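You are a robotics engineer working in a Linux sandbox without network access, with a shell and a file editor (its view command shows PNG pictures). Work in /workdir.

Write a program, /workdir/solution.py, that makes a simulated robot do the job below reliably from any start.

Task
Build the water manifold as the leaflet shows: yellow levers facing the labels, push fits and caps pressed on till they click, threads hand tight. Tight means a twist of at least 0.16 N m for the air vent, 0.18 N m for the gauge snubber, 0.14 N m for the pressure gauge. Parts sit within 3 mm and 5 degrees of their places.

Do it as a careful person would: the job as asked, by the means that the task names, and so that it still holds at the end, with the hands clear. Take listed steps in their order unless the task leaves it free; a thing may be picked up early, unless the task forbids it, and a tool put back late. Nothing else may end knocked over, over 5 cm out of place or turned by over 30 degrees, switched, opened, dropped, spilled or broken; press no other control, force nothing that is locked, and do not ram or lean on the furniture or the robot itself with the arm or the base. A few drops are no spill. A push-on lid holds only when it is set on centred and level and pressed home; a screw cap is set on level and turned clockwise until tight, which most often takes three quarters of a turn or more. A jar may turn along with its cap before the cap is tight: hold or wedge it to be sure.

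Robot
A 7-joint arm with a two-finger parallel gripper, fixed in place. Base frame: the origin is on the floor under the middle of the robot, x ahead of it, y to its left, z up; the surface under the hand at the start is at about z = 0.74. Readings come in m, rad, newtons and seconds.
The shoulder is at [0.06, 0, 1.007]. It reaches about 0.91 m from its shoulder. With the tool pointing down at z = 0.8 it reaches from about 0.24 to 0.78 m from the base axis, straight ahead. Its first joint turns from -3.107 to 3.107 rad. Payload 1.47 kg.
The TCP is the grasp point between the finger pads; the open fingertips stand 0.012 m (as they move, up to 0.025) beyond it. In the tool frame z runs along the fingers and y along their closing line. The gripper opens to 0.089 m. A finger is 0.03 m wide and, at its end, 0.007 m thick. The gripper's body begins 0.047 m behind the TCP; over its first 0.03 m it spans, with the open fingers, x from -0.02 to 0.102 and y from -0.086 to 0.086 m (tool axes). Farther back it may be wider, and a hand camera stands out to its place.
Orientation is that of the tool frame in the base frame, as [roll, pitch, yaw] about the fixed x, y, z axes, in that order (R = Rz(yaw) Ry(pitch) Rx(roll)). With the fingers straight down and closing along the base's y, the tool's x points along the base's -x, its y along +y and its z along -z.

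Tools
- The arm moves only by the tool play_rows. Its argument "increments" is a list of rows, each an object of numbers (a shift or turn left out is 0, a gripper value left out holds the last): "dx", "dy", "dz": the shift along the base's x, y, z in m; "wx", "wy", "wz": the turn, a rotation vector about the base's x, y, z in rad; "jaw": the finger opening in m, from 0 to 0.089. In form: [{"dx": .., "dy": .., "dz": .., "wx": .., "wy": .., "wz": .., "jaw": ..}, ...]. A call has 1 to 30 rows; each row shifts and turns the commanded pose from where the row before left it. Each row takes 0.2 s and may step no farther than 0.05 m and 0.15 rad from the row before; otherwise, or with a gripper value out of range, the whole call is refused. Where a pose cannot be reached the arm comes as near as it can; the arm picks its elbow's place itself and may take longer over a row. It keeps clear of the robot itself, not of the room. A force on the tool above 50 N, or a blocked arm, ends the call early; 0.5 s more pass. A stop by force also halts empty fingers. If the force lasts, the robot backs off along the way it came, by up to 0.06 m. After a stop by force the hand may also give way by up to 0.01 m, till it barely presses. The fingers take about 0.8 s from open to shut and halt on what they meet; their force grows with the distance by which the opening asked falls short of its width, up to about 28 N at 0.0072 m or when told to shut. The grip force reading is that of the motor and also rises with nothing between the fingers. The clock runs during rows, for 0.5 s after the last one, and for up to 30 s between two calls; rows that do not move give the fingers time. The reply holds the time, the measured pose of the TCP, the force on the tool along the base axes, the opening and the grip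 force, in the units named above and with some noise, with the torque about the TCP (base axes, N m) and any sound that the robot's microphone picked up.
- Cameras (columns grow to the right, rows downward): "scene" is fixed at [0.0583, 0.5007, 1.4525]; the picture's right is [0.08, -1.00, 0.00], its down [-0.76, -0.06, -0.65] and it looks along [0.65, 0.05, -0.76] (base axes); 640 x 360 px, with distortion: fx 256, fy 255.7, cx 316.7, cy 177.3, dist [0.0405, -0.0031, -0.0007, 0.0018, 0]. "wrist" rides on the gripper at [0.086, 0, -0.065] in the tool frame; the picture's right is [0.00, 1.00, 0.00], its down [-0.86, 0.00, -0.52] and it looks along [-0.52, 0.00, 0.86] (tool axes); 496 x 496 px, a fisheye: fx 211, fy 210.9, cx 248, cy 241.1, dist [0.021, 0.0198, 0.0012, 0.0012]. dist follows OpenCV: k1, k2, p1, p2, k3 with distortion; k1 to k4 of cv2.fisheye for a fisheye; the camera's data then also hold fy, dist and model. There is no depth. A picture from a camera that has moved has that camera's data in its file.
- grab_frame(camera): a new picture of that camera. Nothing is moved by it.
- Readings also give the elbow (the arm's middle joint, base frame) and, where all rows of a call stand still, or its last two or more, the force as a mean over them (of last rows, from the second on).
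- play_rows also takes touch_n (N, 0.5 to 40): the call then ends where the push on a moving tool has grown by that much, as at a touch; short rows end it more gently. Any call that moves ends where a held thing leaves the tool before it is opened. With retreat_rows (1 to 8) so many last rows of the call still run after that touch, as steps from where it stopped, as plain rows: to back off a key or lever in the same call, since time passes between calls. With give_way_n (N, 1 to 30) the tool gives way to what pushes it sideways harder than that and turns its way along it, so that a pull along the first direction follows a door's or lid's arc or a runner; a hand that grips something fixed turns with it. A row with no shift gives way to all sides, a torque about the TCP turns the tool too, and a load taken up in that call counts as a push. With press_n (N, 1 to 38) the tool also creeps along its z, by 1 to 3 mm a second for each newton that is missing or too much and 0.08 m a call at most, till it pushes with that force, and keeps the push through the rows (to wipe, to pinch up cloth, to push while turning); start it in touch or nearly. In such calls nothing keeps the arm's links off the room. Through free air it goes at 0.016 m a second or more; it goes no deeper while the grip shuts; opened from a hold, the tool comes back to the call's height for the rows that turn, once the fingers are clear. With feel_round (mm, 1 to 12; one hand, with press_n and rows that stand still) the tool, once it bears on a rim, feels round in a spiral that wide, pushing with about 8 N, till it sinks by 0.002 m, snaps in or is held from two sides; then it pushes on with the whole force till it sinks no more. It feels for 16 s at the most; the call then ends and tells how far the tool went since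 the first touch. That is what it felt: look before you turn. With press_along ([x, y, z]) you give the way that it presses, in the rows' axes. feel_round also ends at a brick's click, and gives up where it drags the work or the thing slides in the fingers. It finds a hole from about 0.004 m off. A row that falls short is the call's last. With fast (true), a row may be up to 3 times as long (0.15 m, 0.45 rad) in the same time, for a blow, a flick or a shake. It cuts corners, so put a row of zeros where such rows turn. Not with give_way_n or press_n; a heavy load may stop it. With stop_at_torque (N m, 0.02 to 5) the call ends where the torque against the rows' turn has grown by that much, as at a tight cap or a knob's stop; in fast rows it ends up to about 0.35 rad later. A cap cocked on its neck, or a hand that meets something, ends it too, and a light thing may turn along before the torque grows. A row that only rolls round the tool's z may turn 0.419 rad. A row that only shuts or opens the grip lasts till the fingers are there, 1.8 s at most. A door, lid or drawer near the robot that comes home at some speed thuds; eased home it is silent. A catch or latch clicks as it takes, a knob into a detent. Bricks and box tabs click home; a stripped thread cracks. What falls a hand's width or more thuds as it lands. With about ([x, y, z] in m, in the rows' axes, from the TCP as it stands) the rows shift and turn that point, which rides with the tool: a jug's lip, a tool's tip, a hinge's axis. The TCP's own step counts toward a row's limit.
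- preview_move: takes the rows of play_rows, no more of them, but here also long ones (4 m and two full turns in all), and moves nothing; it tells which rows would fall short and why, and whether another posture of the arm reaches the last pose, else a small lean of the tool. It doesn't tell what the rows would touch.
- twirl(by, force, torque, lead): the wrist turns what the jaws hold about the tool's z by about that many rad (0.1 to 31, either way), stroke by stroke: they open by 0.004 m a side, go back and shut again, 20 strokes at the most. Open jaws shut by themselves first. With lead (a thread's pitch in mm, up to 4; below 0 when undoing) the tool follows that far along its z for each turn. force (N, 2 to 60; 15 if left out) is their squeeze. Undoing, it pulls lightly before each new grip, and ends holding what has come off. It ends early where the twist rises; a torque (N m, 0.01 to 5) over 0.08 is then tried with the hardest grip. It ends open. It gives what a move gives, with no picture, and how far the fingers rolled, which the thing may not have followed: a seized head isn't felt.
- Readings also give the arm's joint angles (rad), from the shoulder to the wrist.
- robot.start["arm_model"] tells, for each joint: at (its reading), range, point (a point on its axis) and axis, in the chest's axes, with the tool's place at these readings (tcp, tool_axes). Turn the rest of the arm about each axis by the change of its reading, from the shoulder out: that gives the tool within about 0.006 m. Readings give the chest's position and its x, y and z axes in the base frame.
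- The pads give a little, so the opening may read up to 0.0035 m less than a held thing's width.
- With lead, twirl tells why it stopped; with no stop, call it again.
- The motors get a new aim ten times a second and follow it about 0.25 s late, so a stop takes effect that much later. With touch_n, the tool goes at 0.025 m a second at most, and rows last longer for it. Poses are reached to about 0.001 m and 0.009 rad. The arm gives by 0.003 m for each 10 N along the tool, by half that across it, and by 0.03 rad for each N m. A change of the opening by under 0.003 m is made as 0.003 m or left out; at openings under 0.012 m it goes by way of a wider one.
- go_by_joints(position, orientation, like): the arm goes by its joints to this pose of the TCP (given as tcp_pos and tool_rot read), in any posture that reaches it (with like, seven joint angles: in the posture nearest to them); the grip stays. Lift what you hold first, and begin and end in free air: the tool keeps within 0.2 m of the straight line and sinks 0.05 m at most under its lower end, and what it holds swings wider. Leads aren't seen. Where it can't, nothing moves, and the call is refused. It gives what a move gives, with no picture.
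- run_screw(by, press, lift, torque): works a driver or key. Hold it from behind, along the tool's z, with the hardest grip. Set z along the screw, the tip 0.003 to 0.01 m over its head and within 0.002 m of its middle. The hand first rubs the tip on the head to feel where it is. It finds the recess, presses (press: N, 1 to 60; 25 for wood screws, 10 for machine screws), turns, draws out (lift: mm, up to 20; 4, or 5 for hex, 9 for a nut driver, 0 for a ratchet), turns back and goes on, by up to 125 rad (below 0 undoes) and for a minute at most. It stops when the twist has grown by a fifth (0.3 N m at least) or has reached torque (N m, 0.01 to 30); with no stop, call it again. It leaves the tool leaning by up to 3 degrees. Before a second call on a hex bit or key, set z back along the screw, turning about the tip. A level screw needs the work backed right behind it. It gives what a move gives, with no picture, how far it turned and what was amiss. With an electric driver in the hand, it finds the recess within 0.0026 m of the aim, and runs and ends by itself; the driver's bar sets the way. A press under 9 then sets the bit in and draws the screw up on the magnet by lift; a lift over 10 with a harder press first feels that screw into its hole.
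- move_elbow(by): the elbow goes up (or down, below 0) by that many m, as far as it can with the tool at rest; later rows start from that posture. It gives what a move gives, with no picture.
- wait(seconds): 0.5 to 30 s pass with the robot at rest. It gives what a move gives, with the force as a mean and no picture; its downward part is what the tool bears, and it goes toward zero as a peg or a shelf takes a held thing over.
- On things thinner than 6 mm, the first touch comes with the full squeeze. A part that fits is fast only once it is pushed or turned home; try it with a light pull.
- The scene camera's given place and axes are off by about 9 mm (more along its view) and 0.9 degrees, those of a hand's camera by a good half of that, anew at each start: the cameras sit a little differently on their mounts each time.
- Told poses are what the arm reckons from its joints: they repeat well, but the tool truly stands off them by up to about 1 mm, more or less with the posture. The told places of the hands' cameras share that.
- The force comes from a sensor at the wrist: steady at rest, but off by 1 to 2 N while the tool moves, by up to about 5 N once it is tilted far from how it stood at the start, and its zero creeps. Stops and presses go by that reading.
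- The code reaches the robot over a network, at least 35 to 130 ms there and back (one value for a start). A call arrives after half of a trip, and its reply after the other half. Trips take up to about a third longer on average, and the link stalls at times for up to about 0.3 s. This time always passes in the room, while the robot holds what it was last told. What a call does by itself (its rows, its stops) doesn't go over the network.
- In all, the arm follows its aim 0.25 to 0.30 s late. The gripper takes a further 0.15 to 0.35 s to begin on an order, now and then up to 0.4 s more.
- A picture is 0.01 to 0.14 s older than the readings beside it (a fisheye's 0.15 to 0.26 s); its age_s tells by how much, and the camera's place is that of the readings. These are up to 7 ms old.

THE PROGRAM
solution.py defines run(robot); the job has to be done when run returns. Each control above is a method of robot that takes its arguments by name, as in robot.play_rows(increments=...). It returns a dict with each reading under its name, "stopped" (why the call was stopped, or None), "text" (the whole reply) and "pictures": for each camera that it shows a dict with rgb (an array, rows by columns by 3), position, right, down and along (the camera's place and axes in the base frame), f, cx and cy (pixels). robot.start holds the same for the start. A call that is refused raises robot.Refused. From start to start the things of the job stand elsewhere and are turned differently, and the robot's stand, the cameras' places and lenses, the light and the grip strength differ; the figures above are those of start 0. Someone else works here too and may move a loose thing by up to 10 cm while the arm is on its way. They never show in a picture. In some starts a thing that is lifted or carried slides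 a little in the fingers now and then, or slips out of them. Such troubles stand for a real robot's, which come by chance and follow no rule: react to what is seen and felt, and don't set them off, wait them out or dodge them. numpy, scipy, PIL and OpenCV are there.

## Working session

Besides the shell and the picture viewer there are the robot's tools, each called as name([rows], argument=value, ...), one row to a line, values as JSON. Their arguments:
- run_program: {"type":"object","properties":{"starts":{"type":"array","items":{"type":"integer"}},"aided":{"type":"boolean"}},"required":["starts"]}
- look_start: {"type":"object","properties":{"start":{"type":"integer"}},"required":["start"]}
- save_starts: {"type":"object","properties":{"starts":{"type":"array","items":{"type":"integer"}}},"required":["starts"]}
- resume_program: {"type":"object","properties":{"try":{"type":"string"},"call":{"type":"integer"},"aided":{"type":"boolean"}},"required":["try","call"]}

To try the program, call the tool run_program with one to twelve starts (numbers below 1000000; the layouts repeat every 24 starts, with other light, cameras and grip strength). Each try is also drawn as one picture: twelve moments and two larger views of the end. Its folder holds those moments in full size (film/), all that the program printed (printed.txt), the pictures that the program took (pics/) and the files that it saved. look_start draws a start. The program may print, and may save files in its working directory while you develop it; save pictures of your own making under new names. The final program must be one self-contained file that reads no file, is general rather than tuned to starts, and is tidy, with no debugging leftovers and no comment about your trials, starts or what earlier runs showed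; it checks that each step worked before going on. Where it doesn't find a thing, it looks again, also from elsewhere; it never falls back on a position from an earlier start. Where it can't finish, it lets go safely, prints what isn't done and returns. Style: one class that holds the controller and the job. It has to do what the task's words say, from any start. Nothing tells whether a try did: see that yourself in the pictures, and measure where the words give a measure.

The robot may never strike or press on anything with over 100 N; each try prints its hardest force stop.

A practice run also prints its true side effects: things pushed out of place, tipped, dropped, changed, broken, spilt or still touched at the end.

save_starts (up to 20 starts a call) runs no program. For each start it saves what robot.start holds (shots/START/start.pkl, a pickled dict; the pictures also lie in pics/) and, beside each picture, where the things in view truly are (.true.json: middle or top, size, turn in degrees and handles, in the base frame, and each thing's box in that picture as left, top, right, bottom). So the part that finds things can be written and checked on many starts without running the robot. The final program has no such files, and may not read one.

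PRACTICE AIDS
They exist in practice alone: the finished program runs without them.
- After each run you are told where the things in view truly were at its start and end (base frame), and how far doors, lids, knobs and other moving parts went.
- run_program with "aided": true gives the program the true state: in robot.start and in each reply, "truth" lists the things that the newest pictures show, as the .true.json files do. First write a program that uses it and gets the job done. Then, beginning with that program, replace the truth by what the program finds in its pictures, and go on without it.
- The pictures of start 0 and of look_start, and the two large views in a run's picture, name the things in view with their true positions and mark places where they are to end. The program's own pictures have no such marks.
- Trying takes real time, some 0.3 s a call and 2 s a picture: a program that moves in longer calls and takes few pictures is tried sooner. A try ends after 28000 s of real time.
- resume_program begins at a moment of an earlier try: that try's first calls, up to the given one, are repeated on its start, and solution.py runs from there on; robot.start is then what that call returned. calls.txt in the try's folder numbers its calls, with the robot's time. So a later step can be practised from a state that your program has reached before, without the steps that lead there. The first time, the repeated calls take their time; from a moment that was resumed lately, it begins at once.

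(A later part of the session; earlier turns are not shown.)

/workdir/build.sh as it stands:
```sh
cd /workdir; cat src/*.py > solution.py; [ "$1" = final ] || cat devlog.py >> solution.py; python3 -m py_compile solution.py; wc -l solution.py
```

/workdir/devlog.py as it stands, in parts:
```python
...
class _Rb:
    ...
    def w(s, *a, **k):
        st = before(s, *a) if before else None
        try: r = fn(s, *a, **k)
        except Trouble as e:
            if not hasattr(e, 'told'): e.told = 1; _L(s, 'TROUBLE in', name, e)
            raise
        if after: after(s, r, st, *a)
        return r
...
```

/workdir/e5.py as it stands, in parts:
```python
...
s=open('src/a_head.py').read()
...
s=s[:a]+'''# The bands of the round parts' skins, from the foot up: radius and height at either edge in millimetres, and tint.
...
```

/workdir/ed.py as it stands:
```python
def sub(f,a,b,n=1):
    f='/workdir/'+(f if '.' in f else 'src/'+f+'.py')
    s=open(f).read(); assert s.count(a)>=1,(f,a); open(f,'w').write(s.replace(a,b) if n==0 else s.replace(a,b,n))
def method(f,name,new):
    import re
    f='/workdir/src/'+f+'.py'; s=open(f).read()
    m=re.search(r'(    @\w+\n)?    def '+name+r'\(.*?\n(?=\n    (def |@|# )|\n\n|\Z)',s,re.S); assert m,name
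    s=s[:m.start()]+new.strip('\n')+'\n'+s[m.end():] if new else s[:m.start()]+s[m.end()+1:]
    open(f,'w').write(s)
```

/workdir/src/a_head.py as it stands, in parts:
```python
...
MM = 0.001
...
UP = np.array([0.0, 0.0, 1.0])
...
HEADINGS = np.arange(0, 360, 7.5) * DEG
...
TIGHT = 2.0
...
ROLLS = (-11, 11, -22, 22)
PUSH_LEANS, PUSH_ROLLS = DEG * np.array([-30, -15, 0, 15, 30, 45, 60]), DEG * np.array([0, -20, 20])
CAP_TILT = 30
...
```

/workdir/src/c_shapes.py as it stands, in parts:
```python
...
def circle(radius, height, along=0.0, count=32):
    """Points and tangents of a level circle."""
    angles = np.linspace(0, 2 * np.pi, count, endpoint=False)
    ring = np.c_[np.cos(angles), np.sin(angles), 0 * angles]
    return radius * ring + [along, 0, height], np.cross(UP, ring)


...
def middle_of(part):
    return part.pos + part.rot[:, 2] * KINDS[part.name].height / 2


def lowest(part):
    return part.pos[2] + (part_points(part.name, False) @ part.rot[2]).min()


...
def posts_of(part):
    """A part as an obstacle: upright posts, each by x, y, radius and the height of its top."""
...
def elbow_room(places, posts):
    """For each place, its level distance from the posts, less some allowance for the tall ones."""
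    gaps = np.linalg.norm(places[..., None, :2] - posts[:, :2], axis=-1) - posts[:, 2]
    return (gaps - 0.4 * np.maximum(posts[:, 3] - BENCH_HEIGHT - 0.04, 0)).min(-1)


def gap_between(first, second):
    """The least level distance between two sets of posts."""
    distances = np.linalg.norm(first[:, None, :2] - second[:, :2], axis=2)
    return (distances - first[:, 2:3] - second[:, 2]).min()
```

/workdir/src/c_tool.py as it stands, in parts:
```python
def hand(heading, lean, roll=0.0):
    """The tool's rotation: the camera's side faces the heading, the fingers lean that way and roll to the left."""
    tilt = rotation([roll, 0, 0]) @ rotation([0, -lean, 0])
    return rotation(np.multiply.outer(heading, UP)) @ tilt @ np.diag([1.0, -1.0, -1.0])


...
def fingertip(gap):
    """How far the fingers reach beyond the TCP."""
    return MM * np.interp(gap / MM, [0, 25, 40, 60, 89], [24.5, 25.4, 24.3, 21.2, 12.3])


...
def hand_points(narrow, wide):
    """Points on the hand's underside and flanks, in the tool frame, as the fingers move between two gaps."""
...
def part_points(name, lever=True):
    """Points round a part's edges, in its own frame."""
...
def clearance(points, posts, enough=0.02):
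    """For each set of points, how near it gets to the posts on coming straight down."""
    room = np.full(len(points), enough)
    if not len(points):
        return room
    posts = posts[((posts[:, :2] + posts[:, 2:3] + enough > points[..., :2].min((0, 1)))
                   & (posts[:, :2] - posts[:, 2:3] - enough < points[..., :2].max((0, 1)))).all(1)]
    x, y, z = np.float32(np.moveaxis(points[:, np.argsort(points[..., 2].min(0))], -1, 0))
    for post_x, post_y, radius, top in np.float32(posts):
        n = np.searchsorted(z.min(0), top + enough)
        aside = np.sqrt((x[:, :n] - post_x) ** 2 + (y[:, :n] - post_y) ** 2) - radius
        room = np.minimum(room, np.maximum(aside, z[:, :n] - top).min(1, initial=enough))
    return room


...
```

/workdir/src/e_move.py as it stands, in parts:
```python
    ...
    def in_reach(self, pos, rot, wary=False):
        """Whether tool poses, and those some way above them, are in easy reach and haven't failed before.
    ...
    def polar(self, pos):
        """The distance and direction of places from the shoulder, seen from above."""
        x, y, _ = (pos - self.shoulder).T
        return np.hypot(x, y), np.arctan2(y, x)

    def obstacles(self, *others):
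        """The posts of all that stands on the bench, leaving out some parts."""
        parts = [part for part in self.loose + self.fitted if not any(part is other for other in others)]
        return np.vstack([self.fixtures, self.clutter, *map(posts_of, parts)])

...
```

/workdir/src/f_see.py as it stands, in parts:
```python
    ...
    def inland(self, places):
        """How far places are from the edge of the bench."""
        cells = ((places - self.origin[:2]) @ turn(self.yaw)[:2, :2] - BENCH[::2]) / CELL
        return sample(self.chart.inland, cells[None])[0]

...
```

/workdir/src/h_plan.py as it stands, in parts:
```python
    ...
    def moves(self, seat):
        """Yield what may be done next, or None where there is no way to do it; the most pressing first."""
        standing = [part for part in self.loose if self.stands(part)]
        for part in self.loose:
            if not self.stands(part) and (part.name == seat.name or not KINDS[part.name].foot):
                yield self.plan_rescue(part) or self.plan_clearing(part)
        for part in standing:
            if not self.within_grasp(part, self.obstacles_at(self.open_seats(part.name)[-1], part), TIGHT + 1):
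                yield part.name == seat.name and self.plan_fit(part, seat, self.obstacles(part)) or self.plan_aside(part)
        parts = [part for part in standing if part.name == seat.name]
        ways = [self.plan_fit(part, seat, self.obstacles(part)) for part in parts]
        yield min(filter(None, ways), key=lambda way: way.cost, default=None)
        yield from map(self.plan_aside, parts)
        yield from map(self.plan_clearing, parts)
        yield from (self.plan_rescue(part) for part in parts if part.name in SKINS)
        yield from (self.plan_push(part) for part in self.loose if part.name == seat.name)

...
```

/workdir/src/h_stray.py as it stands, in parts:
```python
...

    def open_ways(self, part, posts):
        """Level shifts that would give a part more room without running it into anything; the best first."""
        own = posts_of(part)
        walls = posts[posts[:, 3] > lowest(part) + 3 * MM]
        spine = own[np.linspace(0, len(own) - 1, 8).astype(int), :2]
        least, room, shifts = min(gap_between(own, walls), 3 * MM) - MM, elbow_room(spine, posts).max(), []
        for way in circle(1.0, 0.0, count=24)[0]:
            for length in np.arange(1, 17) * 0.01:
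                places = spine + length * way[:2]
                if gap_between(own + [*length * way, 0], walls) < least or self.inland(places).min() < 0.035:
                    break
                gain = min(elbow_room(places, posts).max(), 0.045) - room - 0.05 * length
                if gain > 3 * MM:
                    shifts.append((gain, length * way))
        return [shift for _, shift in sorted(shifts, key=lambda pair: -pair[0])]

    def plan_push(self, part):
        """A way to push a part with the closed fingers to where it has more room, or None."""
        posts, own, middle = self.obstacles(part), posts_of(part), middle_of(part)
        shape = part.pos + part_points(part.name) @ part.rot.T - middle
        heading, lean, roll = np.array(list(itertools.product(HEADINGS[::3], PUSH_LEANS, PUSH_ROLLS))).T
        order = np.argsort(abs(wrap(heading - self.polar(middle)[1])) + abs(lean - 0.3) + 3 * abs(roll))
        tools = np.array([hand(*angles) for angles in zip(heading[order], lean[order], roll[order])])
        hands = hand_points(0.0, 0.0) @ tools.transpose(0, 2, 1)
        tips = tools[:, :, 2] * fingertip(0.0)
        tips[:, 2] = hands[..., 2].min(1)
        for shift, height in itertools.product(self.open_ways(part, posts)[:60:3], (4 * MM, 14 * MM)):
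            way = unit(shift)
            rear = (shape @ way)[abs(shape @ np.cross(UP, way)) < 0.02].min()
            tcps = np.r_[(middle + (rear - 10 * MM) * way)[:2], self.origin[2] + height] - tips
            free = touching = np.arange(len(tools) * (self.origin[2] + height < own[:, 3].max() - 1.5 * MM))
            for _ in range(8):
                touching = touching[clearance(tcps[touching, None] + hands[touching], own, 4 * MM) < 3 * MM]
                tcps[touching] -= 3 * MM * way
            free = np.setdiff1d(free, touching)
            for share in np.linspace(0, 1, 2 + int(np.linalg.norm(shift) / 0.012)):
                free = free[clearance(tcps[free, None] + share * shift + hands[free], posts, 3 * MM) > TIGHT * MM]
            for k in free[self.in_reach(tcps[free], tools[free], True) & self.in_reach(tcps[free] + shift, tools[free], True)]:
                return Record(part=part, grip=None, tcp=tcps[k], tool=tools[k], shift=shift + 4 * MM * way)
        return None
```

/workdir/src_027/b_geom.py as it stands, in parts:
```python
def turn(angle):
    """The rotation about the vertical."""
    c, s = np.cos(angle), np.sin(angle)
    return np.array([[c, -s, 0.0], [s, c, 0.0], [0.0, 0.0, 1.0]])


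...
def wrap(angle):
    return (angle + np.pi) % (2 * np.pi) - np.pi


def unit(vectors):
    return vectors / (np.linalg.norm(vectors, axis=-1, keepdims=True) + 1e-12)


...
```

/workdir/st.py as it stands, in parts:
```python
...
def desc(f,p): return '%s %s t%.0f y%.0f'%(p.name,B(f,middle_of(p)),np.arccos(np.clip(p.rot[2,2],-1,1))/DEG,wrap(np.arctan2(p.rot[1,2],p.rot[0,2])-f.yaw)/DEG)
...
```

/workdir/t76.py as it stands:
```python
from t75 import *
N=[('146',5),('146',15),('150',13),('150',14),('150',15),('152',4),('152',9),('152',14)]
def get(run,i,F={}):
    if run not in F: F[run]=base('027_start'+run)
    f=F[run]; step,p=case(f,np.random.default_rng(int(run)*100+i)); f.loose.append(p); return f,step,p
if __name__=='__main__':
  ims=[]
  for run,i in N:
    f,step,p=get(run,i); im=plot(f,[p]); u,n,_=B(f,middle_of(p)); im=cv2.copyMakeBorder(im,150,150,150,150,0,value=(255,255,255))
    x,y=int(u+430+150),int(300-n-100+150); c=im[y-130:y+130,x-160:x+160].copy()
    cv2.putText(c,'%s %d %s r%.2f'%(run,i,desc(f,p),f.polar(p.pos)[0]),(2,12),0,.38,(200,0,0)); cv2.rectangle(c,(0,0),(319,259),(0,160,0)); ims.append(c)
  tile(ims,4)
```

```bash
cd /workdir && cat src/f_see.py src/c_shapes.py; cat ed.py devslip.py devlog.py
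```

```text
    # ---- Cameras ----

    def look(self):
        self.note(self.robot.wait(seconds=0.5))
        return self.make_view(self.robot.grab_frame(camera="wrist")["pictures"]["wrist"])

    def look_from(self, along, across, height, heading=0, lean=28):
        """Take a picture from about a place in the manifold's frame."""
        eye = self.on_bench([along, across, height])
        radius, azimuth = self.polar(eye)
        unsure = along > OTHER_THINGS or any(KINDS[name].foot for name in filter(self.missing, KINDS))
        floor = OVER_RISERS if unsure else OVER_SMALL_PARTS
        for share, other in itertools.product((0, 0.15, 0.3, 0.6, 1), (lean, 25, 38, 12, 0)):
            rot = hand(self.yaw + (90 + heading) * DEG, other * DEG)
            pos = eye + share * (0.55 - radius) * turn(azimuth)[:, 0] - rot @ CAMERA
            pos[2] = max(pos[2], self.clear_height(pos, rot, WIDE, floor))
            if self.postures(pos[None], rot[None])[1][0]:
                break
        self.travel(pos, rot, WIDE)
        return self.look()

    def look_round(self, point):
        """Four close views of a point from different sides."""
        along, across, height = (point - self.origin) @ turn(self.yaw)
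        return [self.look_from(along + x, across + y, height + 0.15, heading, lean) for x, y, heading, lean
                in ((-0.11, -0.01, -25, 20), (0.0, 0.09, 0, 0), (0.11, -0.01, 25, 20), (0.0, -0.11, 0, 25))]

    def make_view(self, picture):
        rows, columns = np.indices(picture["rgb"].shape[:2])
        clear = np.ones(rows.shape, bool)
        if picture["model"] == "fisheye":
            aside = abs(columns - picture["cx"])
            clear = (np.hypot(aside, rows - picture["cy"]) < 232) & (rows < 365) & ((rows < 272) | (aside < 50))
        view = Record(lens=picture, eye=np.array(picture["position"]), mask=clear.astype(np.float32),
                      axes=np.array([picture["right"], picture["down"], picture["along"]]),
                      tones=tones(picture["rgb"]), edges=edge_tensor(picture["rgb"]))
        view.told = view.eye, view.axes
        if picture["model"] == "fisheye":
            view.eye, view.axes = self.remounted(view, self.mount)
        return view

    @staticmethod
    def remounted(view, mount):
        """A wrist view's eye and axes, given the error of the camera's mount."""
        eye, axes = view.told
        return eye + mount[:3] @ axes, rotation(mount[3:]) @ axes

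    def bench_grid(self, step, height=0.0, area=BENCH):
        """A level grid of points over the bench, with its rows along the manifold."""
        along, across = np.meshgrid(np.arange(*area[:2], step), np.arange(*area[2:], step))
        return self.on_bench(np.dstack([along, across, np.full_like(along, height)]))

    def on_bench(self, points):
        """From the manifold's frame to the base frame."""
        return self.origin + np.asarray(points) @ turn(self.yaw).T

    def inland(self, places):
        """How far places are from the edge of the bench."""
        cells = ((places - self.origin[:2]) @ turn(self.yaw)[:2, :2] - BENCH[::2]) / CELL
        return sample(self.chart.inland, cells[None])[0]

    def match_views(self, views):
        """Spots of the bench seen in two views: both views' numbers and both pixels."""
        step, patch, slack = 1.1 * MM, 8, 12
        grid = self.bench_grid(step, 3 * MM, WORKPLACE)
        flats = []
        for view in views:
            pixels = project(view, grid)
            flat = sample(view.tones[..., 0], pixels)
            clear = (sample(view.mask, pixels) > 0.99) & (np.linalg.norm(grid - view.eye, axis=2) < 0.42)
            clear = cv2.erode(clear.astype(np.uint8), np.ones((2 * (patch + slack) + 1,) * 2), borderValue=0)
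            flats.append((blur(flat, 0.7) - blur(flat, 5), clear))
        matches = []
        for (i, (first, clear_i)), (j, (second, clear_j)) in itertools.combinations(enumerate(flats), 2):
            corners = cv2.goodFeaturesToTrack(first, 150, 0.002, 9, mask=clear_i & clear_j, blockSize=7)
            for x, y in [] if corners is None else corners[:, 0].astype(int):
                a, b = patch, patch + slack
                offset = peak_offset(cv2.matchTemplate(second[y - b:y + b + 1, x - b:x + b + 1],
                                                       first[y - a:y + a + 1, x - a:x + a + 1], cv2.TM_CCOEFF_NORMED))
                if offset is not None:
                    twin = grid[y, x] + turn(self.yaw)[:, :2] @ offset * step
                    matches.append([i, j, *project(views[i], grid[y, x]), *project(views[j], twin)])
        return np.array(matches).reshape(-1, 6)

    def calibrate(self, views):
        """Find how the wrist camera truly sits: rays to the same spot have to meet, most of them on the bench."""
        def misfit(mount, softness, weight):
            eyes, axes = map(np.array, zip(*(self.remounted(view, mount) for view in views)))
            a, b = np.einsum("ni,nij->nj", rays[0], axes[first]), np.einsum("ni,nij->nj", rays[1], axes[second])
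            normal, base = np.cross(a, b), eyes[second] - eyes[first]
            size = np.linalg.norm(normal, axis=1)
            s, t = ((np.cross(base, ray) * normal).sum(1) / size**2 for ray in (b, a))
            apart, height = (base * normal).sum(1) / size, eyes[first, 2] + a[:, 2] * s - self.origin[2]
            miss = np.r_[apart, weight * height * size] / np.tile(np.hypot(s, t), 2) * views[0].lens["f"] / softness
            return np.r_[np.sign(miss) * np.sqrt(np.log1p(miss**2)), mount / np.repeat([0.005, 0.01], 3)]

        for weight in (0.0, 0.5):
            matches = self.match_views(views)
            if len(matches) < 100:
                raise Trouble("the views of the bench don't match")
            first, second = matches[:, :2].T.astype(int)
            rays = [fisheye_rays(views[0].lens, matches[:, k:k + 2]) for k in (2, 4)]
            for softness in (1.5, 0.5):
                self.mount = least_squares(misfit, self.mount, args=(softness, weight), x_scale=MM, max_nfev=12).x
            for view in views:
                view.eye, view.axes = self.remounted(view, self.mount)

    # ---- Finding the manifold ----

    def spot_manifold(self, view):
        """Roughly place the manifold by its copper pipe and its red and blue clamps."""
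        step = 5 * MM
        x, y = np.meshgrid(*[np.arange(-1.0, 1.0, step)] * 2)
        grid = np.dstack([x + self.shoulder[0], y + self.shoulder[1], np.full_like(x, self.origin[2] + 0.042)])
        pixels = project(view, grid)
        colour = sample(view.tones[..., 1:] - np.median(view.tones[view.mask > 0], 0)[1:], pixels)
        in_reach = (abs(np.hypot(x, y) - 0.62) < 0.27) & (sample(view.mask, pixels) > 0.99)
        in_reach &= unit(grid - view.eye) @ view.axes[2] > 0.45
        offsets = np.dstack(np.meshgrid(*[np.arange(-37, 38) * step] * 2))
        best = (0.0, None, None)
        for yaw in np.arange(0, 360, 5) * DEG:
            facing = in_reach & (abs(wrap(yaw + np.pi / 2 - np.arctan2(y, x))) < 70 * DEG)
            if not facing.any():
                continue
            along, across = np.moveaxis(offsets @ turn(yaw)[:2, :2], -1, 0)
            pattern = np.zeros((*along.shape, 2), np.float32)
            pattern[(abs(across) < 0.014) & (abs(along) < 0.17)] = 0.35, -0.25
            for middle, tint in CLAMPS:
                pattern[(abs(along - middle) < 0.007) & (abs(across) < 0.017)] = tint
            window = ((abs(across) < 0.035) & (abs(along) < 0.175)).astype(np.float32)
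            pattern = blur(pattern, 0.8)
            pattern = (pattern - pattern[window > 0].mean(0)) * window[..., None]
            match = sum(cv2.filter2D(colour[..., k], -1, pattern[..., k]) for k in (0, 1))
            spread = (cv2.filter2D((colour**2).sum(2), -1, window)
                      - (cv2.filter2D(colour, -1, window) ** 2).sum(2) / window.sum())
            score = facing * match / np.linalg.norm(pattern) / np.sqrt(spread + 0.002 * window.sum())
            if score.max() > best[0]:
                best = score.max(), grid.reshape(-1, 3)[score.argmax(), :2], yaw
        return best

    def fit_manifold(self, views):
        """Place the manifold exactly by the outlines of its stubs and ports."""
        def moves(points):
            axes = turn(self.yaw)
            return span * axes[:, 0], span * axes[:, 1], span * np.cross(UP, points - self.origin) / COLD_PORT

        for span in (8 * MM, 3 * MM, 1 * MM):
            sights = []
            for along, drums in [(u, STUB) for u in STUBS] + [(u, PORT) for u in (HOT_PORT, COLD_PORT)]:
                foot = self.on_bench([along, 0, 0])
                for view in sorted(views, key=lambda v: np.linalg.norm(v.eye - foot))[:6]:
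                    points, tangents = drum_outline(drums, view.eye - foot)
                    sights.append((view, points + foot, tangents))
            shares, strength = fit_outline(sights, moves, 2)
            along, across, twist = span * shares
            self.origin, self.yaw = self.on_bench([along, across, 0]), self.yaw + twist / COLD_PORT
        return strength

    def find_manifold(self):
        """Find the manifold from above, first where the scene camera suggests, and return that view."""
        guesses = [self.spot_manifold(self.make_view(self.robot.start["pictures"]["scene"]))[1:]]
        guesses += [(self.shoulder[:2] + 0.6 * turn(azimuth)[:2, 0], azimuth - np.pi / 2)
                    for azimuth in np.array([45, 0, 90, -45, -90]) * DEG]
        for place, yaw in guesses:
            if place is not None:
                self.origin[:2], self.yaw = place, yaw
                view = self.look_from(0, -0.08, 0.42, 0)
                score, place, yaw = self.spot_manifold(view)
                if score > 0.58:
                    self.origin[:2], self.yaw = place, yaw
                    return view
        raise Trouble("the manifold isn't to be seen")

    def manifold_posts(self):
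        posts = [(x, 0, 14.5 * MM, 52 * MM) for x in np.linspace(-0.175, 0.175, 36)]
        posts += [(x, y, 7 * MM, 55 * MM) for x, _ in CLAMPS for y in MM * np.array([-11, 0, 11, 18])]
        posts += [(x, y, 8 * MM, 12 * MM) for x in np.linspace(-0.193, 0.193, 33) for y in (-0.031, 0.031)]
        posts += [(x, y, 8 * MM, 12 * MM) for x in (-0.193, 0.193) for y in (-0.016, 0, 0.016)]
        posts += [(x, 0, *STUB[1, ::2]) for x in STUBS] + [(x, 0, *PORT[1, ::2]) for x in (HOT_PORT, COLD_PORT)]
        posts = np.array(posts)
        x, y, top = self.on_bench(posts[:, [0, 1, 3]]).T
        return np.c_[x, y, posts[:, 2], top]

    def rack_posts(self):
        """The rack, by the row of risers that stand in it."""
        feet = np.array([part.pos[:2] for part in self.loose if in_rack(part)])
        if len(feet) < 2:
            return np.zeros((0, 4))
        middle = feet.mean(0)
        way = np.linalg.svd(feet - middle)[2][0]
        ends = (feet - middle) @ way
        return np.array([[*(middle + way * x + way[::-1] * [y, -y]), 9 * MM, self.origin[2] + RACK_TOP]
                         for x in np.linspace(ends.min() - 0.018, ends.max() + 0.018, 22) for y in (-0.012, 0.012)])


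def drum_outline(drums, eye, step=1.5 * MM):
    """Points and tangents of the edges that a stack of coaxial drums shows to an eye."""
    toward = np.arctan2(eye[1], eye[0])
    points, tangents = [], []
    for radius, low, high in drums:
        angles = toward + np.linspace(0, 2 * np.pi, int(2 * np.pi * radius / step), endpoint=False)
        ring = np.c_[np.cos(angles), np.sin(angles), 0 * angles]
        for height in (low, high):
            points.append(radius * ring + height * UP)
            tangents.append(np.cross(UP, ring))
        heights = np.arange(low + step / 2, high, step)[:, None]
        for side in (-1, 1):
            angle = toward + side * np.arccos(min(1.0, radius / (np.hypot(*eye[:2]) + 1e-9)))
            points.append(radius * turn(angle)[:, 0] + heights * UP)
            tangents.append(np.ones_like(heights) * UP)
    points, tangents = np.vstack(points), np.vstack(tangents)
    seen = ~hidden_by_drums(points, eye, drums)
    return points[seen], tangents[seen]


def box_outline(corners, eye, step=1.5 * MM):
    """Points and tangents of the edges that a box shows to an eye."""
    points, tangents = [], []
    for axis, sides in itertools.product(range(3), itertools.product((0, 1), repeat=2)):
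        others = np.delete(np.arange(3), axis)
        if any((eye[k] > corners[side, k]) == side for k, side in zip(others, sides)):
            for value in np.arange(corners[0, axis] + step / 2, corners[1, axis], step):
                points.append(np.insert(corners[sides, others], axis, value))
                tangents.append(np.eye(3)[axis])
    return np.array(points), np.array(tangents)


def circle(radius, height, along=0.0, count=32):
    """Points and tangents of a level circle."""
    angles = np.linspace(0, 2 * np.pi, count, endpoint=False)
    ring = np.c_[np.cos(angles), np.sin(angles), 0 * angles]
    return radius * ring + [along, 0, height], np.cross(UP, ring)


def part_outline(part, view, lever=False):
    """The view with the points and tangents of the edges that a part, or a valve's lever, shows in it."""
    kind, eye = KINDS[part.name], (view.eye - part.pos) @ part.rot
    if lever:
        points, tangents = box_outline(LEVER, eye, 0.7 * MM)
        seen = ~hidden_by_drums(points, eye, kind.drums)
        pieces = [(points[seen], tangents[seen])]
    elif part.name == "label bar":
        pieces = [box_outline(BAR, eye, 4 * MM)] + [circle(*kind.rim, along) for along in BAR_HOLES]
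    else:
        pieces = [drum_outline(kind.drums, eye)] + [circle(*kind.rim)] * (part.name == "valve")
    points, tangents = map(np.vstack, zip(*pieces))
    seen = points[:, 2] > (RACK_TOP - kind.foot if in_rack(part) else -MM)
    return view, part.pos + points[seen] @ part.rot.T, tangents[seen] @ part.rot.T


def skin_seen(part, eye):
    """Per band of a round part's skin, the points that an eye sees and the band's tint."""
    eye, ring = (eye - part.pos) @ part.rot, circle(1.0, 0.0, count=16)[0]
    for *edges, tint in SKINS[part.name]:
        start, end = MM * np.reshape(edges, (2, 2))
        radii, heights = np.linspace(start, end, 2 + int(np.linalg.norm(end - start) / (6 * MM))).T[..., None, None]
        points, (outward, upward) = radii * ring + heights * UP, unit(end - start)
        points = points[((upward * ring - outward * UP) * unit(eye - points)).sum(2) > 0.35]
        hidden = hidden_by_drums(points, eye, KINDS[part.name].drums) | in_rack(part) & (points[:, 2] < RACK_TOP)
        yield part.pos + points[~hidden] @ part.rot.T, tint


def in_rack(part):
    """Whether a part is a riser that stands or leans in a hole of its rack."""
    foot = KINDS[part.name].foot
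    return foot > 0 and part.rot[2, 2] > 0.95 and abs(part.pos[2] - BENCH_HEIGHT - foot) < 6 * MM


def middle_of(part):
    return part.pos + part.rot[:, 2] * KINDS[part.name].height / 2


def lowest(part):
    return part.pos[2] + (part_points(part.name, False) @ part.rot[2]).min()


def resting(name, place, rot):
    """A part turned to rot, with its middle over a place and its lowest point level with that."""
    part = Record(name=name, pos=place - rot[:, 2] * KINDS[name].height / 2, rot=rot)
    part.pos[2] += place[2] - lowest(part)
    return part


def flipped(part):
    """A round part turned end for end in its place."""
    return Record(name=part.name, pos=2 * middle_of(part) - part.pos, rot=part.rot * [1, -1, -1])


def hidden_by_drums(points, eye, drums):
    sight = points[:, None] + unit(eye - points)[:, None] * np.geomspace(0.8 * MM, 0.08, 16)[:, None]
    radius, height = np.hypot(sight[..., :1], sight[..., 1:2]), sight[..., 2:]
    return ((radius < drums[:, 0] - 0.2 * MM) & (height > drums[:, 1] - 1e-5) & (height < drums[:, 2])).any((1, 2))


def fit_outline(sights, moves, levels=3):
    """Search the mix of small moves that best lays an outline on the edges in some views.

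    sights holds (view, points, tangents); moves(points) gives the points' greatest shift by each move.
    Returns the share of each move, and by how much the edges there run along the outline rather than across.
    """
    def strength(trials, turned=False):
        total = 0.0
        for view, pixels, slopes, (x, y) in prepared:
            weights = np.float32([x * x, x * y, y * y] if turned else [y * y, -x * y, x * x])
            tensor = sample(view.edges, pixels + np.tensordot(trials, slopes, 1))
            slope = np.sqrt(np.maximum(np.einsum("tpk,kp->tp", tensor, weights), 0))
            total = total + (slope / (slope + 0.15)).sum(1)
        return total / sum(len(pixels) for _, pixels, _, _ in prepared)

    prepared, span, best = [], 1.0, np.zeros(len(moves(np.zeros((1, 3)))))
    for view, points, tangents in sights:
        pixels = project(view, points)
        clear = sample(view.mask, pixels[None])[0] > 0.99 if len(points) else []
        if np.any(clear):
            points, tangents, pixels = points[clear], tangents[clear], pixels[clear]
            slopes = [(project(view, points + 0.1 * move) - pixels) / 0.1 for move in moves(points)]
            prepared.append((view, pixels, np.array(slopes), unit(project(view, points + 1e-5 * tangents) - pixels).T))
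    if not prepared:
        return best, 0.0
    count = {1: 25, 2: 17, 3: 11}.get(len(best), 7)
    for _ in range(levels):
        trials = best + span * np.array(list(itertools.product(np.linspace(-1, 1, count), repeat=len(best))))
        best, span = trials[strength(trials).argmax()], span * 2.5 / (count - 1)
    return best, float((strength(best[None]) - strength(best[None], turned=True))[0])


def peak_offset(surface):
    """Where a correlation surface peaks, from its middle; None if it has no clear peak."""
    _, top, _, (x, y) = cv2.minMaxLoc(surface)
    if top < 0.8 or min(x, y) == 0 or max(x, y) == len(surface) - 1:
        return None
    w = surface[y - 1:y + 2, x - 1:x + 2]
    mixed = (w[2, 2] + w[0, 0] - w[0, 2] - w[2, 0]) / 4
    bend = -np.array([[w[1, 2] + w[1, 0] - 2 * top, mixed], [mixed, w[2, 1] + w[0, 1] - 2 * top]])
    if np.linalg.eigvalsh(bend)[0] < 0.02:
        return None
    return np.linalg.solve(bend, [(w[1, 2] - w[1, 0]) / 2, (w[2, 1] - w[0, 1]) / 2]) + [x, y] - len(surface) // 2


def posts_of(part):
    """A part as an obstacle: upright posts, each by x, y, radius and the height of its top."""
    kind, slope = KINDS[part.name], np.hypot(*part.rot[:2, 2])
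    if part.name == "label bar":
        posts = [(x, y, BAR[1, 2], 9 * MM) for x in np.linspace(-0.117, 0.117, 25) for y in (-8 * MM, 8 * MM)]
    else:
        posts = []
        for radius, low, high in kind.drums:
            inset = min(0.6 * radius * slope, (high - low) / 2)
            heights = np.linspace(low + inset, high - inset, 2 + int(slope * (high - low) / radius * 2))
            posts += [(0, 0, height, radius) for height in (heights if part.rot[2, 2] < 0.99 else [high])]
    if part.name == "valve":
        heights = np.linspace(LEVER[1, 2], LEVER[0, 2], 1 + int(8 * slope))
        posts += [(x, -20.5 * MM, height, 2.5 * MM) for height in heights for x in (-3.5 * MM, 0, 3.5 * MM)]
    posts = np.array(posts)
    x, y, top = (part.pos + posts[:, :3] @ part.rot.T).T
    return np.c_[x, y, posts[:, 3], top + slope * posts[:, 3]]


def tops_near(places, posts, margin):
    """For each place, the top of the highest post within a margin of it, or zero."""
    tops = np.zeros(places.shape[:-1])
    for x, y, radius, top in posts[np.argsort(posts[:, 3])]:
        tops[np.hypot(places[..., 0] - x, places[..., 1] - y) < radius + margin] = top
    return tops


def elbow_room(places, posts):
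    """For each place, its level distance from the posts, less some allowance for the tall ones."""
    gaps = np.linalg.norm(places[..., None, :2] - posts[:, :2], axis=-1) - posts[:, 2]
    return (gaps - 0.4 * np.maximum(posts[:, 3] - BENCH_HEIGHT - 0.04, 0)).min(-1)


def gap_between(first, second):
    """The least level distance between two sets of posts."""
    distances = np.linalg.norm(first[:, None, :2] - second[:, :2], axis=2)
    return (distances - first[:, 2:3] - second[:, 2]).min()
def sub(f,a,b,n=1):
    f='/workdir/'+(f if '.' in f else 'src/'+f+'.py')
    s=open(f).read(); assert s.count(a)>=1,(f,a); open(f,'w').write(s.replace(a,b) if n==0 else s.replace(a,b,n))
def method(f,name,new):
    import re
    f='/workdir/src/'+f+'.py'; s=open(f).read()
    m=re.search(r'(    @\w+\n)?    def '+name+r'\(.*?\n(?=\n    (def |@|# )|\n\n|\Z)',s,re.S); assert m,name
    s=s[:m.start()]+new.strip('\n')+'\n'+s[m.end():] if new else s[:m.start()]+s[m.end()+1:]
    open(f,'w').write(s)

# practice only: lets go of some parts on the way, to exercise the recovery
_ODDS = {'gauge snubber': .45, 'pressure gauge': .45, 'air vent': .45, 'vent cap': .5, 'valve': .2, 'red riser': .35, 'blue riser': .3, 'label bar': .5, 'test cap': .25}
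_bring = Fitter.bring; _DONE = set(); _RNG = []
def _drop(s, pos, rot, height):
    if not _RNG: _RNG.append(np.random.default_rng(int(abs(s.robot.start['tcp_pos'][1]) * 1e5 + s.robot.start['pictures']['wrist']['rgb'].sum())))
    rng, step = _RNG[0], len(s.fitted)
    if step not in _DONE and pos[2] > s.origin[2] + .05:
        _DONE.add(step)
        if rng.random() < _ODDS[s.held.part.name]:
            poses = s.route(*s.tool_for(pos + height * UP, rot), 0.0); m = 1 + rng.integers(max(1, int(.8 * len(poses))))
            name, width = s.held.part.name, s.held.grip.width
            s.play(poses[:m]); _L(s, 'DROP', m, len(poses), _P(s, s.in_hand())); s.held = None
            s.play([(p + .01 * UP, r) for p, r in poses[m:m + 3]], width + .012); s.play([0.0])
            raise Trouble('dropped the ' + name)
    return _bring(s, pos, rot, height)
Fitter.bring = _drop


# ======== development only ========
import pickle as _pk, time as _tm, traceback as _tb
_F = open('trace.txt', 'w', buffering=1); _PICS = []; _N = [0]
np.set_printoptions(suppress=True, linewidth=250, precision=1)
_SKIP = ('t','mean force','stops so far','tcp_pos','tool_rot','ft_force','wrist_torque','finger_gap','gripper_force','joint angles','elbow','chest position','chest axes',"joints allow a turn about the tool's z of")
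def _B(s, p): return (p - s.origin) @ turn(s.yaw) * 1e3
def _L(s, *a): print('%d %.0f' % (_N[0], s.reply['t']), *a, file=_F)
def _P(s, p): return '%s %s yaw %.1f tilt %.1f' % (p.name, _B(s, p.pos), wrap(heading_of(p.rot) - s.yaw) / DEG, np.arccos(min(1, p.rot[2, 2])) / DEG)
class _Rb:
    def __init__(s, robot): s.r = robot; s.start = robot.start; s.Refused = robot.Refused; s.f = None
    def __getattr__(s, n):
        def call(**k):
            r = getattr(s.r, n)(**k); _N[0] += 1; f = s.f
            if n == 'grab_frame':
                p = dict(r['pictures'][k['camera']]); p['rgb'] = cv2.imencode('.png', p['rgb'])[1]
                with open('pics.pkl', 'ab') as o: _pk.dump(dict(n=_N[0], pic=p, truth=r.get('truth'), reply={a: b for a, b in f.reply.items() if a != 'truth'}, held=f.held, mount=f.mount, origin=f.origin, yaw=f.yaw, wood=f.wood), o)
                if f.held and r.get('truth'):
                    q = f.in_hand(); mid = q.pos + q.rot @ [0, -.0045 * (q.name == 'valve'), KINDS[q.name].height / 2]
                    t = min(r['truth'], key=lambda t: np.linalg.norm(np.array(t.get('centre', [9, 9, 9])) - mid))
                    if np.linalg.norm(t['centre'] - mid) < .03: _L(f, 'TRUE', t['name'], 'off', (t['centre'] - mid) @ turn(hand_heading(f.rot)) * 1e3, 'yaw %.1f' % (wrap(t['yaw'] * DEG - heading_of(q.rot)) / DEG), 'tilt', t['tilt'])
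            elif r.get('truth') and False: pass
            if n == 'grab_frame' and r.get('truth') and not f.held:
                f.levers = {int(round((_B(f, t['centre'])[0] + 103) / 50)): round(wrap(t['yaw'] * DEG - f.yaw) / DEG) for t in r['truth'] if 'valve' in t['name'] and abs(_B(f, t['centre'])[1]) < 8 and abs(_B(f, t['centre'])[0]) < 120}
            if n == 'grab_frame': pass
            elif n != 'wait' or 'heard' in r['text']:
                t = np.array(r['tcp_pos']); R = Rotation.from_euler('xyz', r['tool_rot']).as_matrix()
                ex = [l[:260] for l in r['text'].split('\n') if l.split(':')[0] not in _SKIP]
                print('    %d %.1f' % (_N[0], r['t']), len(k.get('increments', ())), {a: b for a, b in k.items() if a not in ('increments', 'position', 'orientation', 'like')} or '',
                      ('foot %s' % _B(f, t + R @ f.held.offset)) if f.held else 'tcp %s' % _B(f, t), 'e', (t - f.pos - sum(np.array([w.get(a, 0) for a in ('dx', 'dy', 'dz')]) for w in k.get('increments', ()))) * 1e3, 'F', r['ft_force'] - f.tare, 'T', r['wrist_torque'][2], 'g %.1f' % (r['finger_gap'] * 1e3), 'j3 %.1f' % r['joint angles'][2], ex or '', file=_F)
            return r
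        return call
def _wrap(name, before=None, after=None):
    raw = Fitter.__dict__[name]; fn = getattr(Fitter, name)
    def w(s, *a, **k):
        st = before(s, *a) if before else None
        try: r = fn(s, *a, **k)
        except Trouble as e:
            if not hasattr(e, 'told'): e.told = 1; _L(s, 'TROUBLE in', name, e)
            raise
        if after: after(s, r, st, *a)
        return r
    setattr(Fitter, name, w)
def _hold(s): p = s.in_hand(); return p.pos.copy(), p.rot.copy()
def _hold2(s, r, st):
    p = s.in_hand(); R = s.measured()[1]; w = rotation_vector(p.rot @ st[1].T); m = p.rot[:, 2] - st[1][:, 2]; d = p.pos - st[0]; fw = np.cross(UP, R[:, 1])
    _L(s, 'HOLD', p.name, 'str %s foot fw %.1f up %.1f tilt %.1f yaw %.1f' % (r and round(r, 2), d @ fw * 1e3, d[2] * 1e3, w @ R[:, 1] / DEG, w[2] / DEG))
def _stock(s, r, st, *a):
    _L(s, 'STOCK', len(s.loose), 'origin', (s.origin * 1e3), 'yaw %.2f' % (s.yaw / DEG), 'mount', s.mount * 1e3)
    for p in s.loose: _L(s, '  ', _P(s, p), '%.2f' % p.sureness)
def _loc(s, r, st, p, v, span):
    if len(v) <= 3: _L(s, 'LOCATE', p.name, '%.2f' % r, _B(s, p.pos) - _B(s, st))
_wrap('enter', lambda s, *a: _N[0], lambda s, r, st, mouth, *a: _L(s, 'ENTERED calls', _N[0] - st, (s.in_hand().pos - mouth) @ turn(hand_heading(s.rot)) * 1e3))
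_wrap('take_stock', None, _stock)
_wrap('locate', lambda s, p, *a: p.pos.copy(), _loc)
def _move(s, w, st, seat):
    if not w.grip: return _L(s, 'MOVE', _P(s, w.part), 'PUSH by', w.shift @ turn(s.yaw) * 1e3, 'lean %.0f roll %.0f head %.0f' % (np.arcsin(w.tool[2, 0]) / DEG, np.arcsin(w.tool[2, 1]) / DEG, wrap(hand_heading(w.tool) - s.yaw - np.pi / 2) / DEG))
    g = w.grip; _L(s, 'MOVE', _P(s, w.part), '>', _B(s, w.pos), 'tilt %.0f lean %.0f head %.0f cost %.1f' % (np.arccos(np.clip(w.rot[2, 2], -1, 1)) / DEG, np.arcsin(w.tool[2, 0]) / DEG, wrap(hand_heading(w.tool) - s.yaw - np.pi / 2) / DEG, w.cost),
        'PINCH end %.0f w %.0f' % (w.end_lean / DEG, g.width * 1e3) if g.pinch else 'h %.0f ahead %.0f flat %d' % (g.height * 1e3, g.ahead * 1e3, g.flat))
_wrap('next_move', None, _move)
def _again(s, r, st):
    _L(s, 'AGAIN %.0fs missing' % (_tm.time() - st[1]), {n: s.missing(n) for n in KINDS if s.missing(n)}, [_P(s, p) + ' %.2f' % p.sureness for p in s.loose if not any(p is q for q in st[0])])
    with open('states.pkl', 'ab') as o: _pk.dump(dict(n=_N[0], **{a: b for a, b in vars(s).items() if a not in ('robot', 'chart', 'reply')}, chart=Record(**{a: b for a, b in vars(s.chart).items() if a not in ('views', 'tints')})), o)
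_wrap('look_again', lambda s: (list(s.loose), _tm.time()), _again)
_wrap('see_seat', None, lambda s, r, st, seat: _L(s, 'INSPECT', r and (_P(s, r), 'rise %.1f' % ((r.pos[2] - s.origin[2] - seat.home) * 1e3), '%.2f' % r.sureness), 'clicked', s.clicked, sorted(getattr(s, 'levers', {}).items()) if seat.name == 'valve' else ''))
_wrap('screw_on', None, lambda s, r, st, *a: _L(s, 'SCREWED', r))
for _n in ('pick', 'press', 'press_from_above', 'put_down', 'recover', 'slide_on', 'install', 'fit', 'take_hold', 'straighten', 'look_round', 'square_lever', 'finish'):
    if _n in Fitter.__dict__: _wrap(_n, lambda s, *a, n=_n: n in ('install', 'fit', 'square_lever', 'finish') or _L(s, n))
def run(robot):
    rb = _Rb(robot); f = rb.f = Fitter(rb); t0 = _tm.time()
    try: f.run()
    except Exception: print(_tb.format_exc()[-700:]); _F.write(_tb.format_exc())
    print('real %.0f s' % (_tm.time() - t0))
```

```bash
cd /workdir && export OMP_NUM_THREADS=1 && cp -r src src_028pre && cat > e1.py <<'E'
from ed import *
method('h_stray','open_ways','''
    def open_ways(self, part, posts):
        """Level shifts that would give a part more room without running it into anything; the best first."""
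        own = posts_of(part)
        walls = posts[posts[:, 3] > lowest(part) + 3 * MM]
        spine = own[np.linspace(0, len(own) - 1, 8).astype(int), :2]
        least, room, shifts = min(gap_between(own, walls), 3 * MM) - MM, elbow_room(spine, posts).max(), []
        for way in circle(1.0, 0.0, count=24)[0]:
            gains = []
            for length in np.arange(1, 17) * 0.01:
                places = spine + length * way[:2]
                if gap_between(own + [*length * way, 0], walls) < least or self.inland(places).min() < 0.035:
                    break
                gains.append(min(elbow_room(places, posts).max(), 0.045) - room - 0.05 * length)
            if max(gains, default=0) > 3 * MM:
                shifts.append((max(gains), 0.01 * (np.argmax(gains) + 1) * way))
        return [shift for _, shift in sorted(shifts, key=lambda pair: -pair[0])]
''')
method('h_stray','plan_push','''
    def plan_push(self, part):
        """A way to push a part with the closed fingers to where it has more room, or None."""
        posts, own, middle = self.obstacles(part), posts_of(part), middle_of(part)
        shape = part.pos + part_points(part.name) @ part.rot.T - middle
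        heading, lean, roll = np.array(list(itertools.product(HEADINGS[::3], PUSH_LEANS, PUSH_ROLLS))).T
        order = np.argsort(abs(wrap(heading - self.polar(middle)[1])) + abs(lean - 0.3) + 3 * abs(roll))
        tools = np.array([hand(*angles) for angles in zip(heading[order], lean[order], roll[order])])
        hands = hand_points(0.0, 0.0) @ tools.transpose(0, 2, 1)
        tips = tools[:, :, 2] * fingertip(0.0)
        tips[:, 2] = hands[..., 2].min(1)
        heights = [height for height in self.origin[2] + np.array([4, 14]) * MM if height < own[:, 3].max() - 1.5 * MM]
        for shift, aside, height in itertools.product(self.open_ways(part, posts), (0, 0.01, -0.01), heights):
            way, left = unit(shift), np.cross(UP, unit(shift))
            rear = (shape @ way)[abs(shape @ left) < 0.02].min()
            tcps = np.r_[(middle + (rear - 10 * MM) * way + aside * left)[:2], height] - tips
            free = touching = np.arange(len(tools))
            for _ in range(8):
                touching = touching[clearance(tcps[touching, None] + hands[touching], own, 4 * MM) < 3 * MM]
                tcps[touching] -= 3 * MM * way
            free = np.setdiff1d(free, touching)
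            for share in np.linspace(0, 1, 2 + int(np.linalg.norm(shift) / 0.012)):
                free = free[clearance(tcps[free, None] + share * shift + hands[free], posts, 3 * MM) > TIGHT * MM]
            for k in free[self.in_reach(tcps[free], tools[free], True) & self.in_reach(tcps[free] + shift, tools[free], True)]:
                return Record(part=part, grip=None, tcp=tcps[k], tool=tools[k], shift=shift + 4 * MM * way)
        return None
''')
sub('a_head','DEG * np.array([0, -20, 20])','DEG * np.array([0, -18, 18, -35, 35])')
E
python3 e1.py && sh build.sh && cat > t77.py <<'E'
from t76 import *
for run,i in N:
    f,step,p=get(run,i); t0=time.time(); posts=f.obstacles(p)
    ow=f.open_ways(p,posts); w=f.plan_push(p)
    print(run,i,desc(f,p),'ways',[(s@turn(f.yaw)*1e3).round(0)[:2].tolist() for s in ow][:5],'PUSH',w and (w.shift@turn(f.yaw)*1e3).round(0),'%.0fs'%(time.time()-t0),flush=True)
E
python3 t77.py
```

```text
2035 solution.py
146 5 vent cap [ -98. -100.    8.] t90 y-2 ways [[-20.0, 35.0], [-28.0, 28.0], [-0.0, 30.0], [-8.0, 29.0], [8.0, 29.0]] PUSH [-24.  -0.   0.] 80s
146 15 blue riser [-175. -101.    9.] t90 y2 ways [[-26.0, 15.0], [-58.0, 16.0], [-14.0, 14.0], [26.0, 15.0], [14.0, 14.0]] PUSH None 58s
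150 13 valve [81. 63. 13.] t90 y-179 ways [[140.0, -0.0], [0.0, 10.0], [3.0, 10.0], [-3.0, 10.0], [17.0, 10.0]] PUSH None 267s
150 14 valve [-185. -117.   13.] t90 y177 ways [[-21.0, 21.0], [-35.0, 20.0], [-10.0, 17.0], [-58.0, 16.0], [-5.0, 19.0]] PUSH [52. 14.  0.] 68s
150 15 vent cap [-200.  123.    8.] t90 y-176 ways [[-39.0, -10.0], [-35.0, -20.0], [-28.0, -28.0], [-50.0, 0.0], [-25.0, -43.0]] PUSH [-62.  17.   0.] 89s
Still running in the background as job /tmp/bash_jobs.1000/bf31f6e5d752 (pid 9870).
```

```bash
cd /workdir && kill -- -$(cat /tmp/bash_jobs.1000/bf31f6e5d752/pid); cat /tmp/bash_jobs.1000/bf31f6e5d752/stdout | tail -3; export OMP_NUM_THREADS=1 && cat > e1.py <<'E'
from ed import *
sub('h_stray','''        hands = hand_points(0.0, 0.0) @ tools.transpose(0, 2, 1)
''','''        hands = np.array([points[np.argsort(points[:, 2])] for points in hand_points(0.0, 0.0) @ tools.transpose(0, 2, 1)])
''')
E
python3 e1.py && sh build.sh && cat > t78.py <<'E'
from t76 import *
import cProfile,pstats
f,step,p=get('146',15)
cProfile.run('w=f.plan_push(p)','/tmp/prof'); pstats.Stats('/tmp/prof').sort_stats('tottime').print_stats(6); print(hand_points(0.,0.).shape, len(f.obstacles(p)))
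E
python3 t78.py | tail -16 | cut -c1-150
```

```text
150 13 valve [81. 63. 13.] t90 y-179 ways [[140.0, -0.0], [0.0, 10.0], [3.0, 10.0], [-3.0, 10.0], [17.0, 10.0]] PUSH None 267s
150 14 valve [-185. -117.   13.] t90 y177 ways [[-21.0, 21.0], [-35.0, 20.0], [-10.0, 17.0], [-58.0, 16.0], [-5.0, 19.0]] PUSH [52. 14.  0.] 68s
150 15 vent cap [-200.  123.    8.] t90 y-176 ways [[-39.0, -10.0], [-35.0, -20.0], [-28.0, -28.0], [-50.0, 0.0], [-25.0, -43.0]] PUSH [-62.  17.   0.] 89s
2035 solution.py

         428814 function calls in 49.638 seconds

   Ordered by: internal time
   List reduced from 148 to 6 due to restriction <6>

   ncalls  tottime  percall  cumtime  percall filename:lineno(function)
    70268   26.912    0.000   26.912    0.000 {method 'reduce' of 'numpy.ufunc' objects}
      750   19.820    0.026   47.527    0.063 job:500(clearance)
        1    1.846    1.846   49.638   49.638 job:1562(plan_push)
    33687    0.253    0.000    0.253    0.000 {method 'searchsorted' of 'numpy.ndarray' objects}
    68739    0.164    0.000   23.693    0.000 {method 'min' of 'numpy.ndarray' objects}


(880, 3) 1408
```

```bash
cd /workdir && export OMP_NUM_THREADS=1 && cat > e1.py <<'E'
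from ed import *
sub('c_tool','''    for post_x, post_y, radius, top in np.float32(posts):
        n = np.searchsorted(z.min(0), top + enough)
''','''    for (post_x, post_y, radius, top), n in zip(np.float32(posts), np.searchsorted(z.min(0), posts[:, 3] + enough)):
''')
E
python3 e1.py && sh build.sh && sed -i 's/^for run,i in N:/for run,i in N[int(sys.argv[1])::2]:/' t77.py && (timeout 500 python3 t77.py 0 > o0.txt & timeout 500 python3 t77.py 1 > o1.txt; wait); cat o0.txt o1.txt
```

```text
2034 solution.py
146 5 vent cap [ -98. -100.    8.] t90 y-2 ways [[-20.0, 35.0], [-28.0, 28.0], [-0.0, 30.0], [-8.0, 29.0], [8.0, 29.0]] PUSH [-24.  -0.   0.] 47s
150 13 valve [81. 63. 13.] t90 y-179 ways [[140.0, -0.0], [0.0, 10.0], [3.0, 10.0], [-3.0, 10.0], [17.0, 10.0]] PUSH None 191s
150 15 vent cap [-200.  123.    8.] t90 y-176 ways [[-39.0, -10.0], [-35.0, -20.0], [-28.0, -28.0], [-50.0, 0.0], [-25.0, -43.0]] PUSH [-62.  17.   0.] 52s
152 9 valve [ -76. -179.   13.] t90 y178 ways [[-15.0, -26.0], [-8.0, -29.0], [-0.0, -30.0], [8.0, -29.0], [15.0, -26.0]] PUSH [ 42. -11.   0.] 45s
146 15 blue riser [-175. -101.    9.] t90 y2 ways [[-26.0, 15.0], [-58.0, 16.0], [-14.0, 14.0], [26.0, 15.0], [14.0, 14.0]] PUSH None 39s
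150 14 valve [-185. -117.   13.] t90 y177 ways [[-21.0, 21.0], [-35.0, 20.0], [-10.0, 17.0], [-58.0, 16.0], [-5.0, 19.0]] PUSH [52. 14.  0.] 42s
152 4 valve [ -88. -111.   13.] t90 y-179 ways [[-126.0, 34.0], [52.0, 30.0], [70.0, -0.0], [77.0, 21.0], [-17.0, 10.0]] PUSH None 57s
152 14 red riser [-140. -114.    9.] t90 y179 ways [[-49.0, 50.0], [-20.0, 35.0], [-87.0, 50.0], [-8.0, 29.0], [0.0, 30.0]] PUSH [94. -0.  0.] 45s
```

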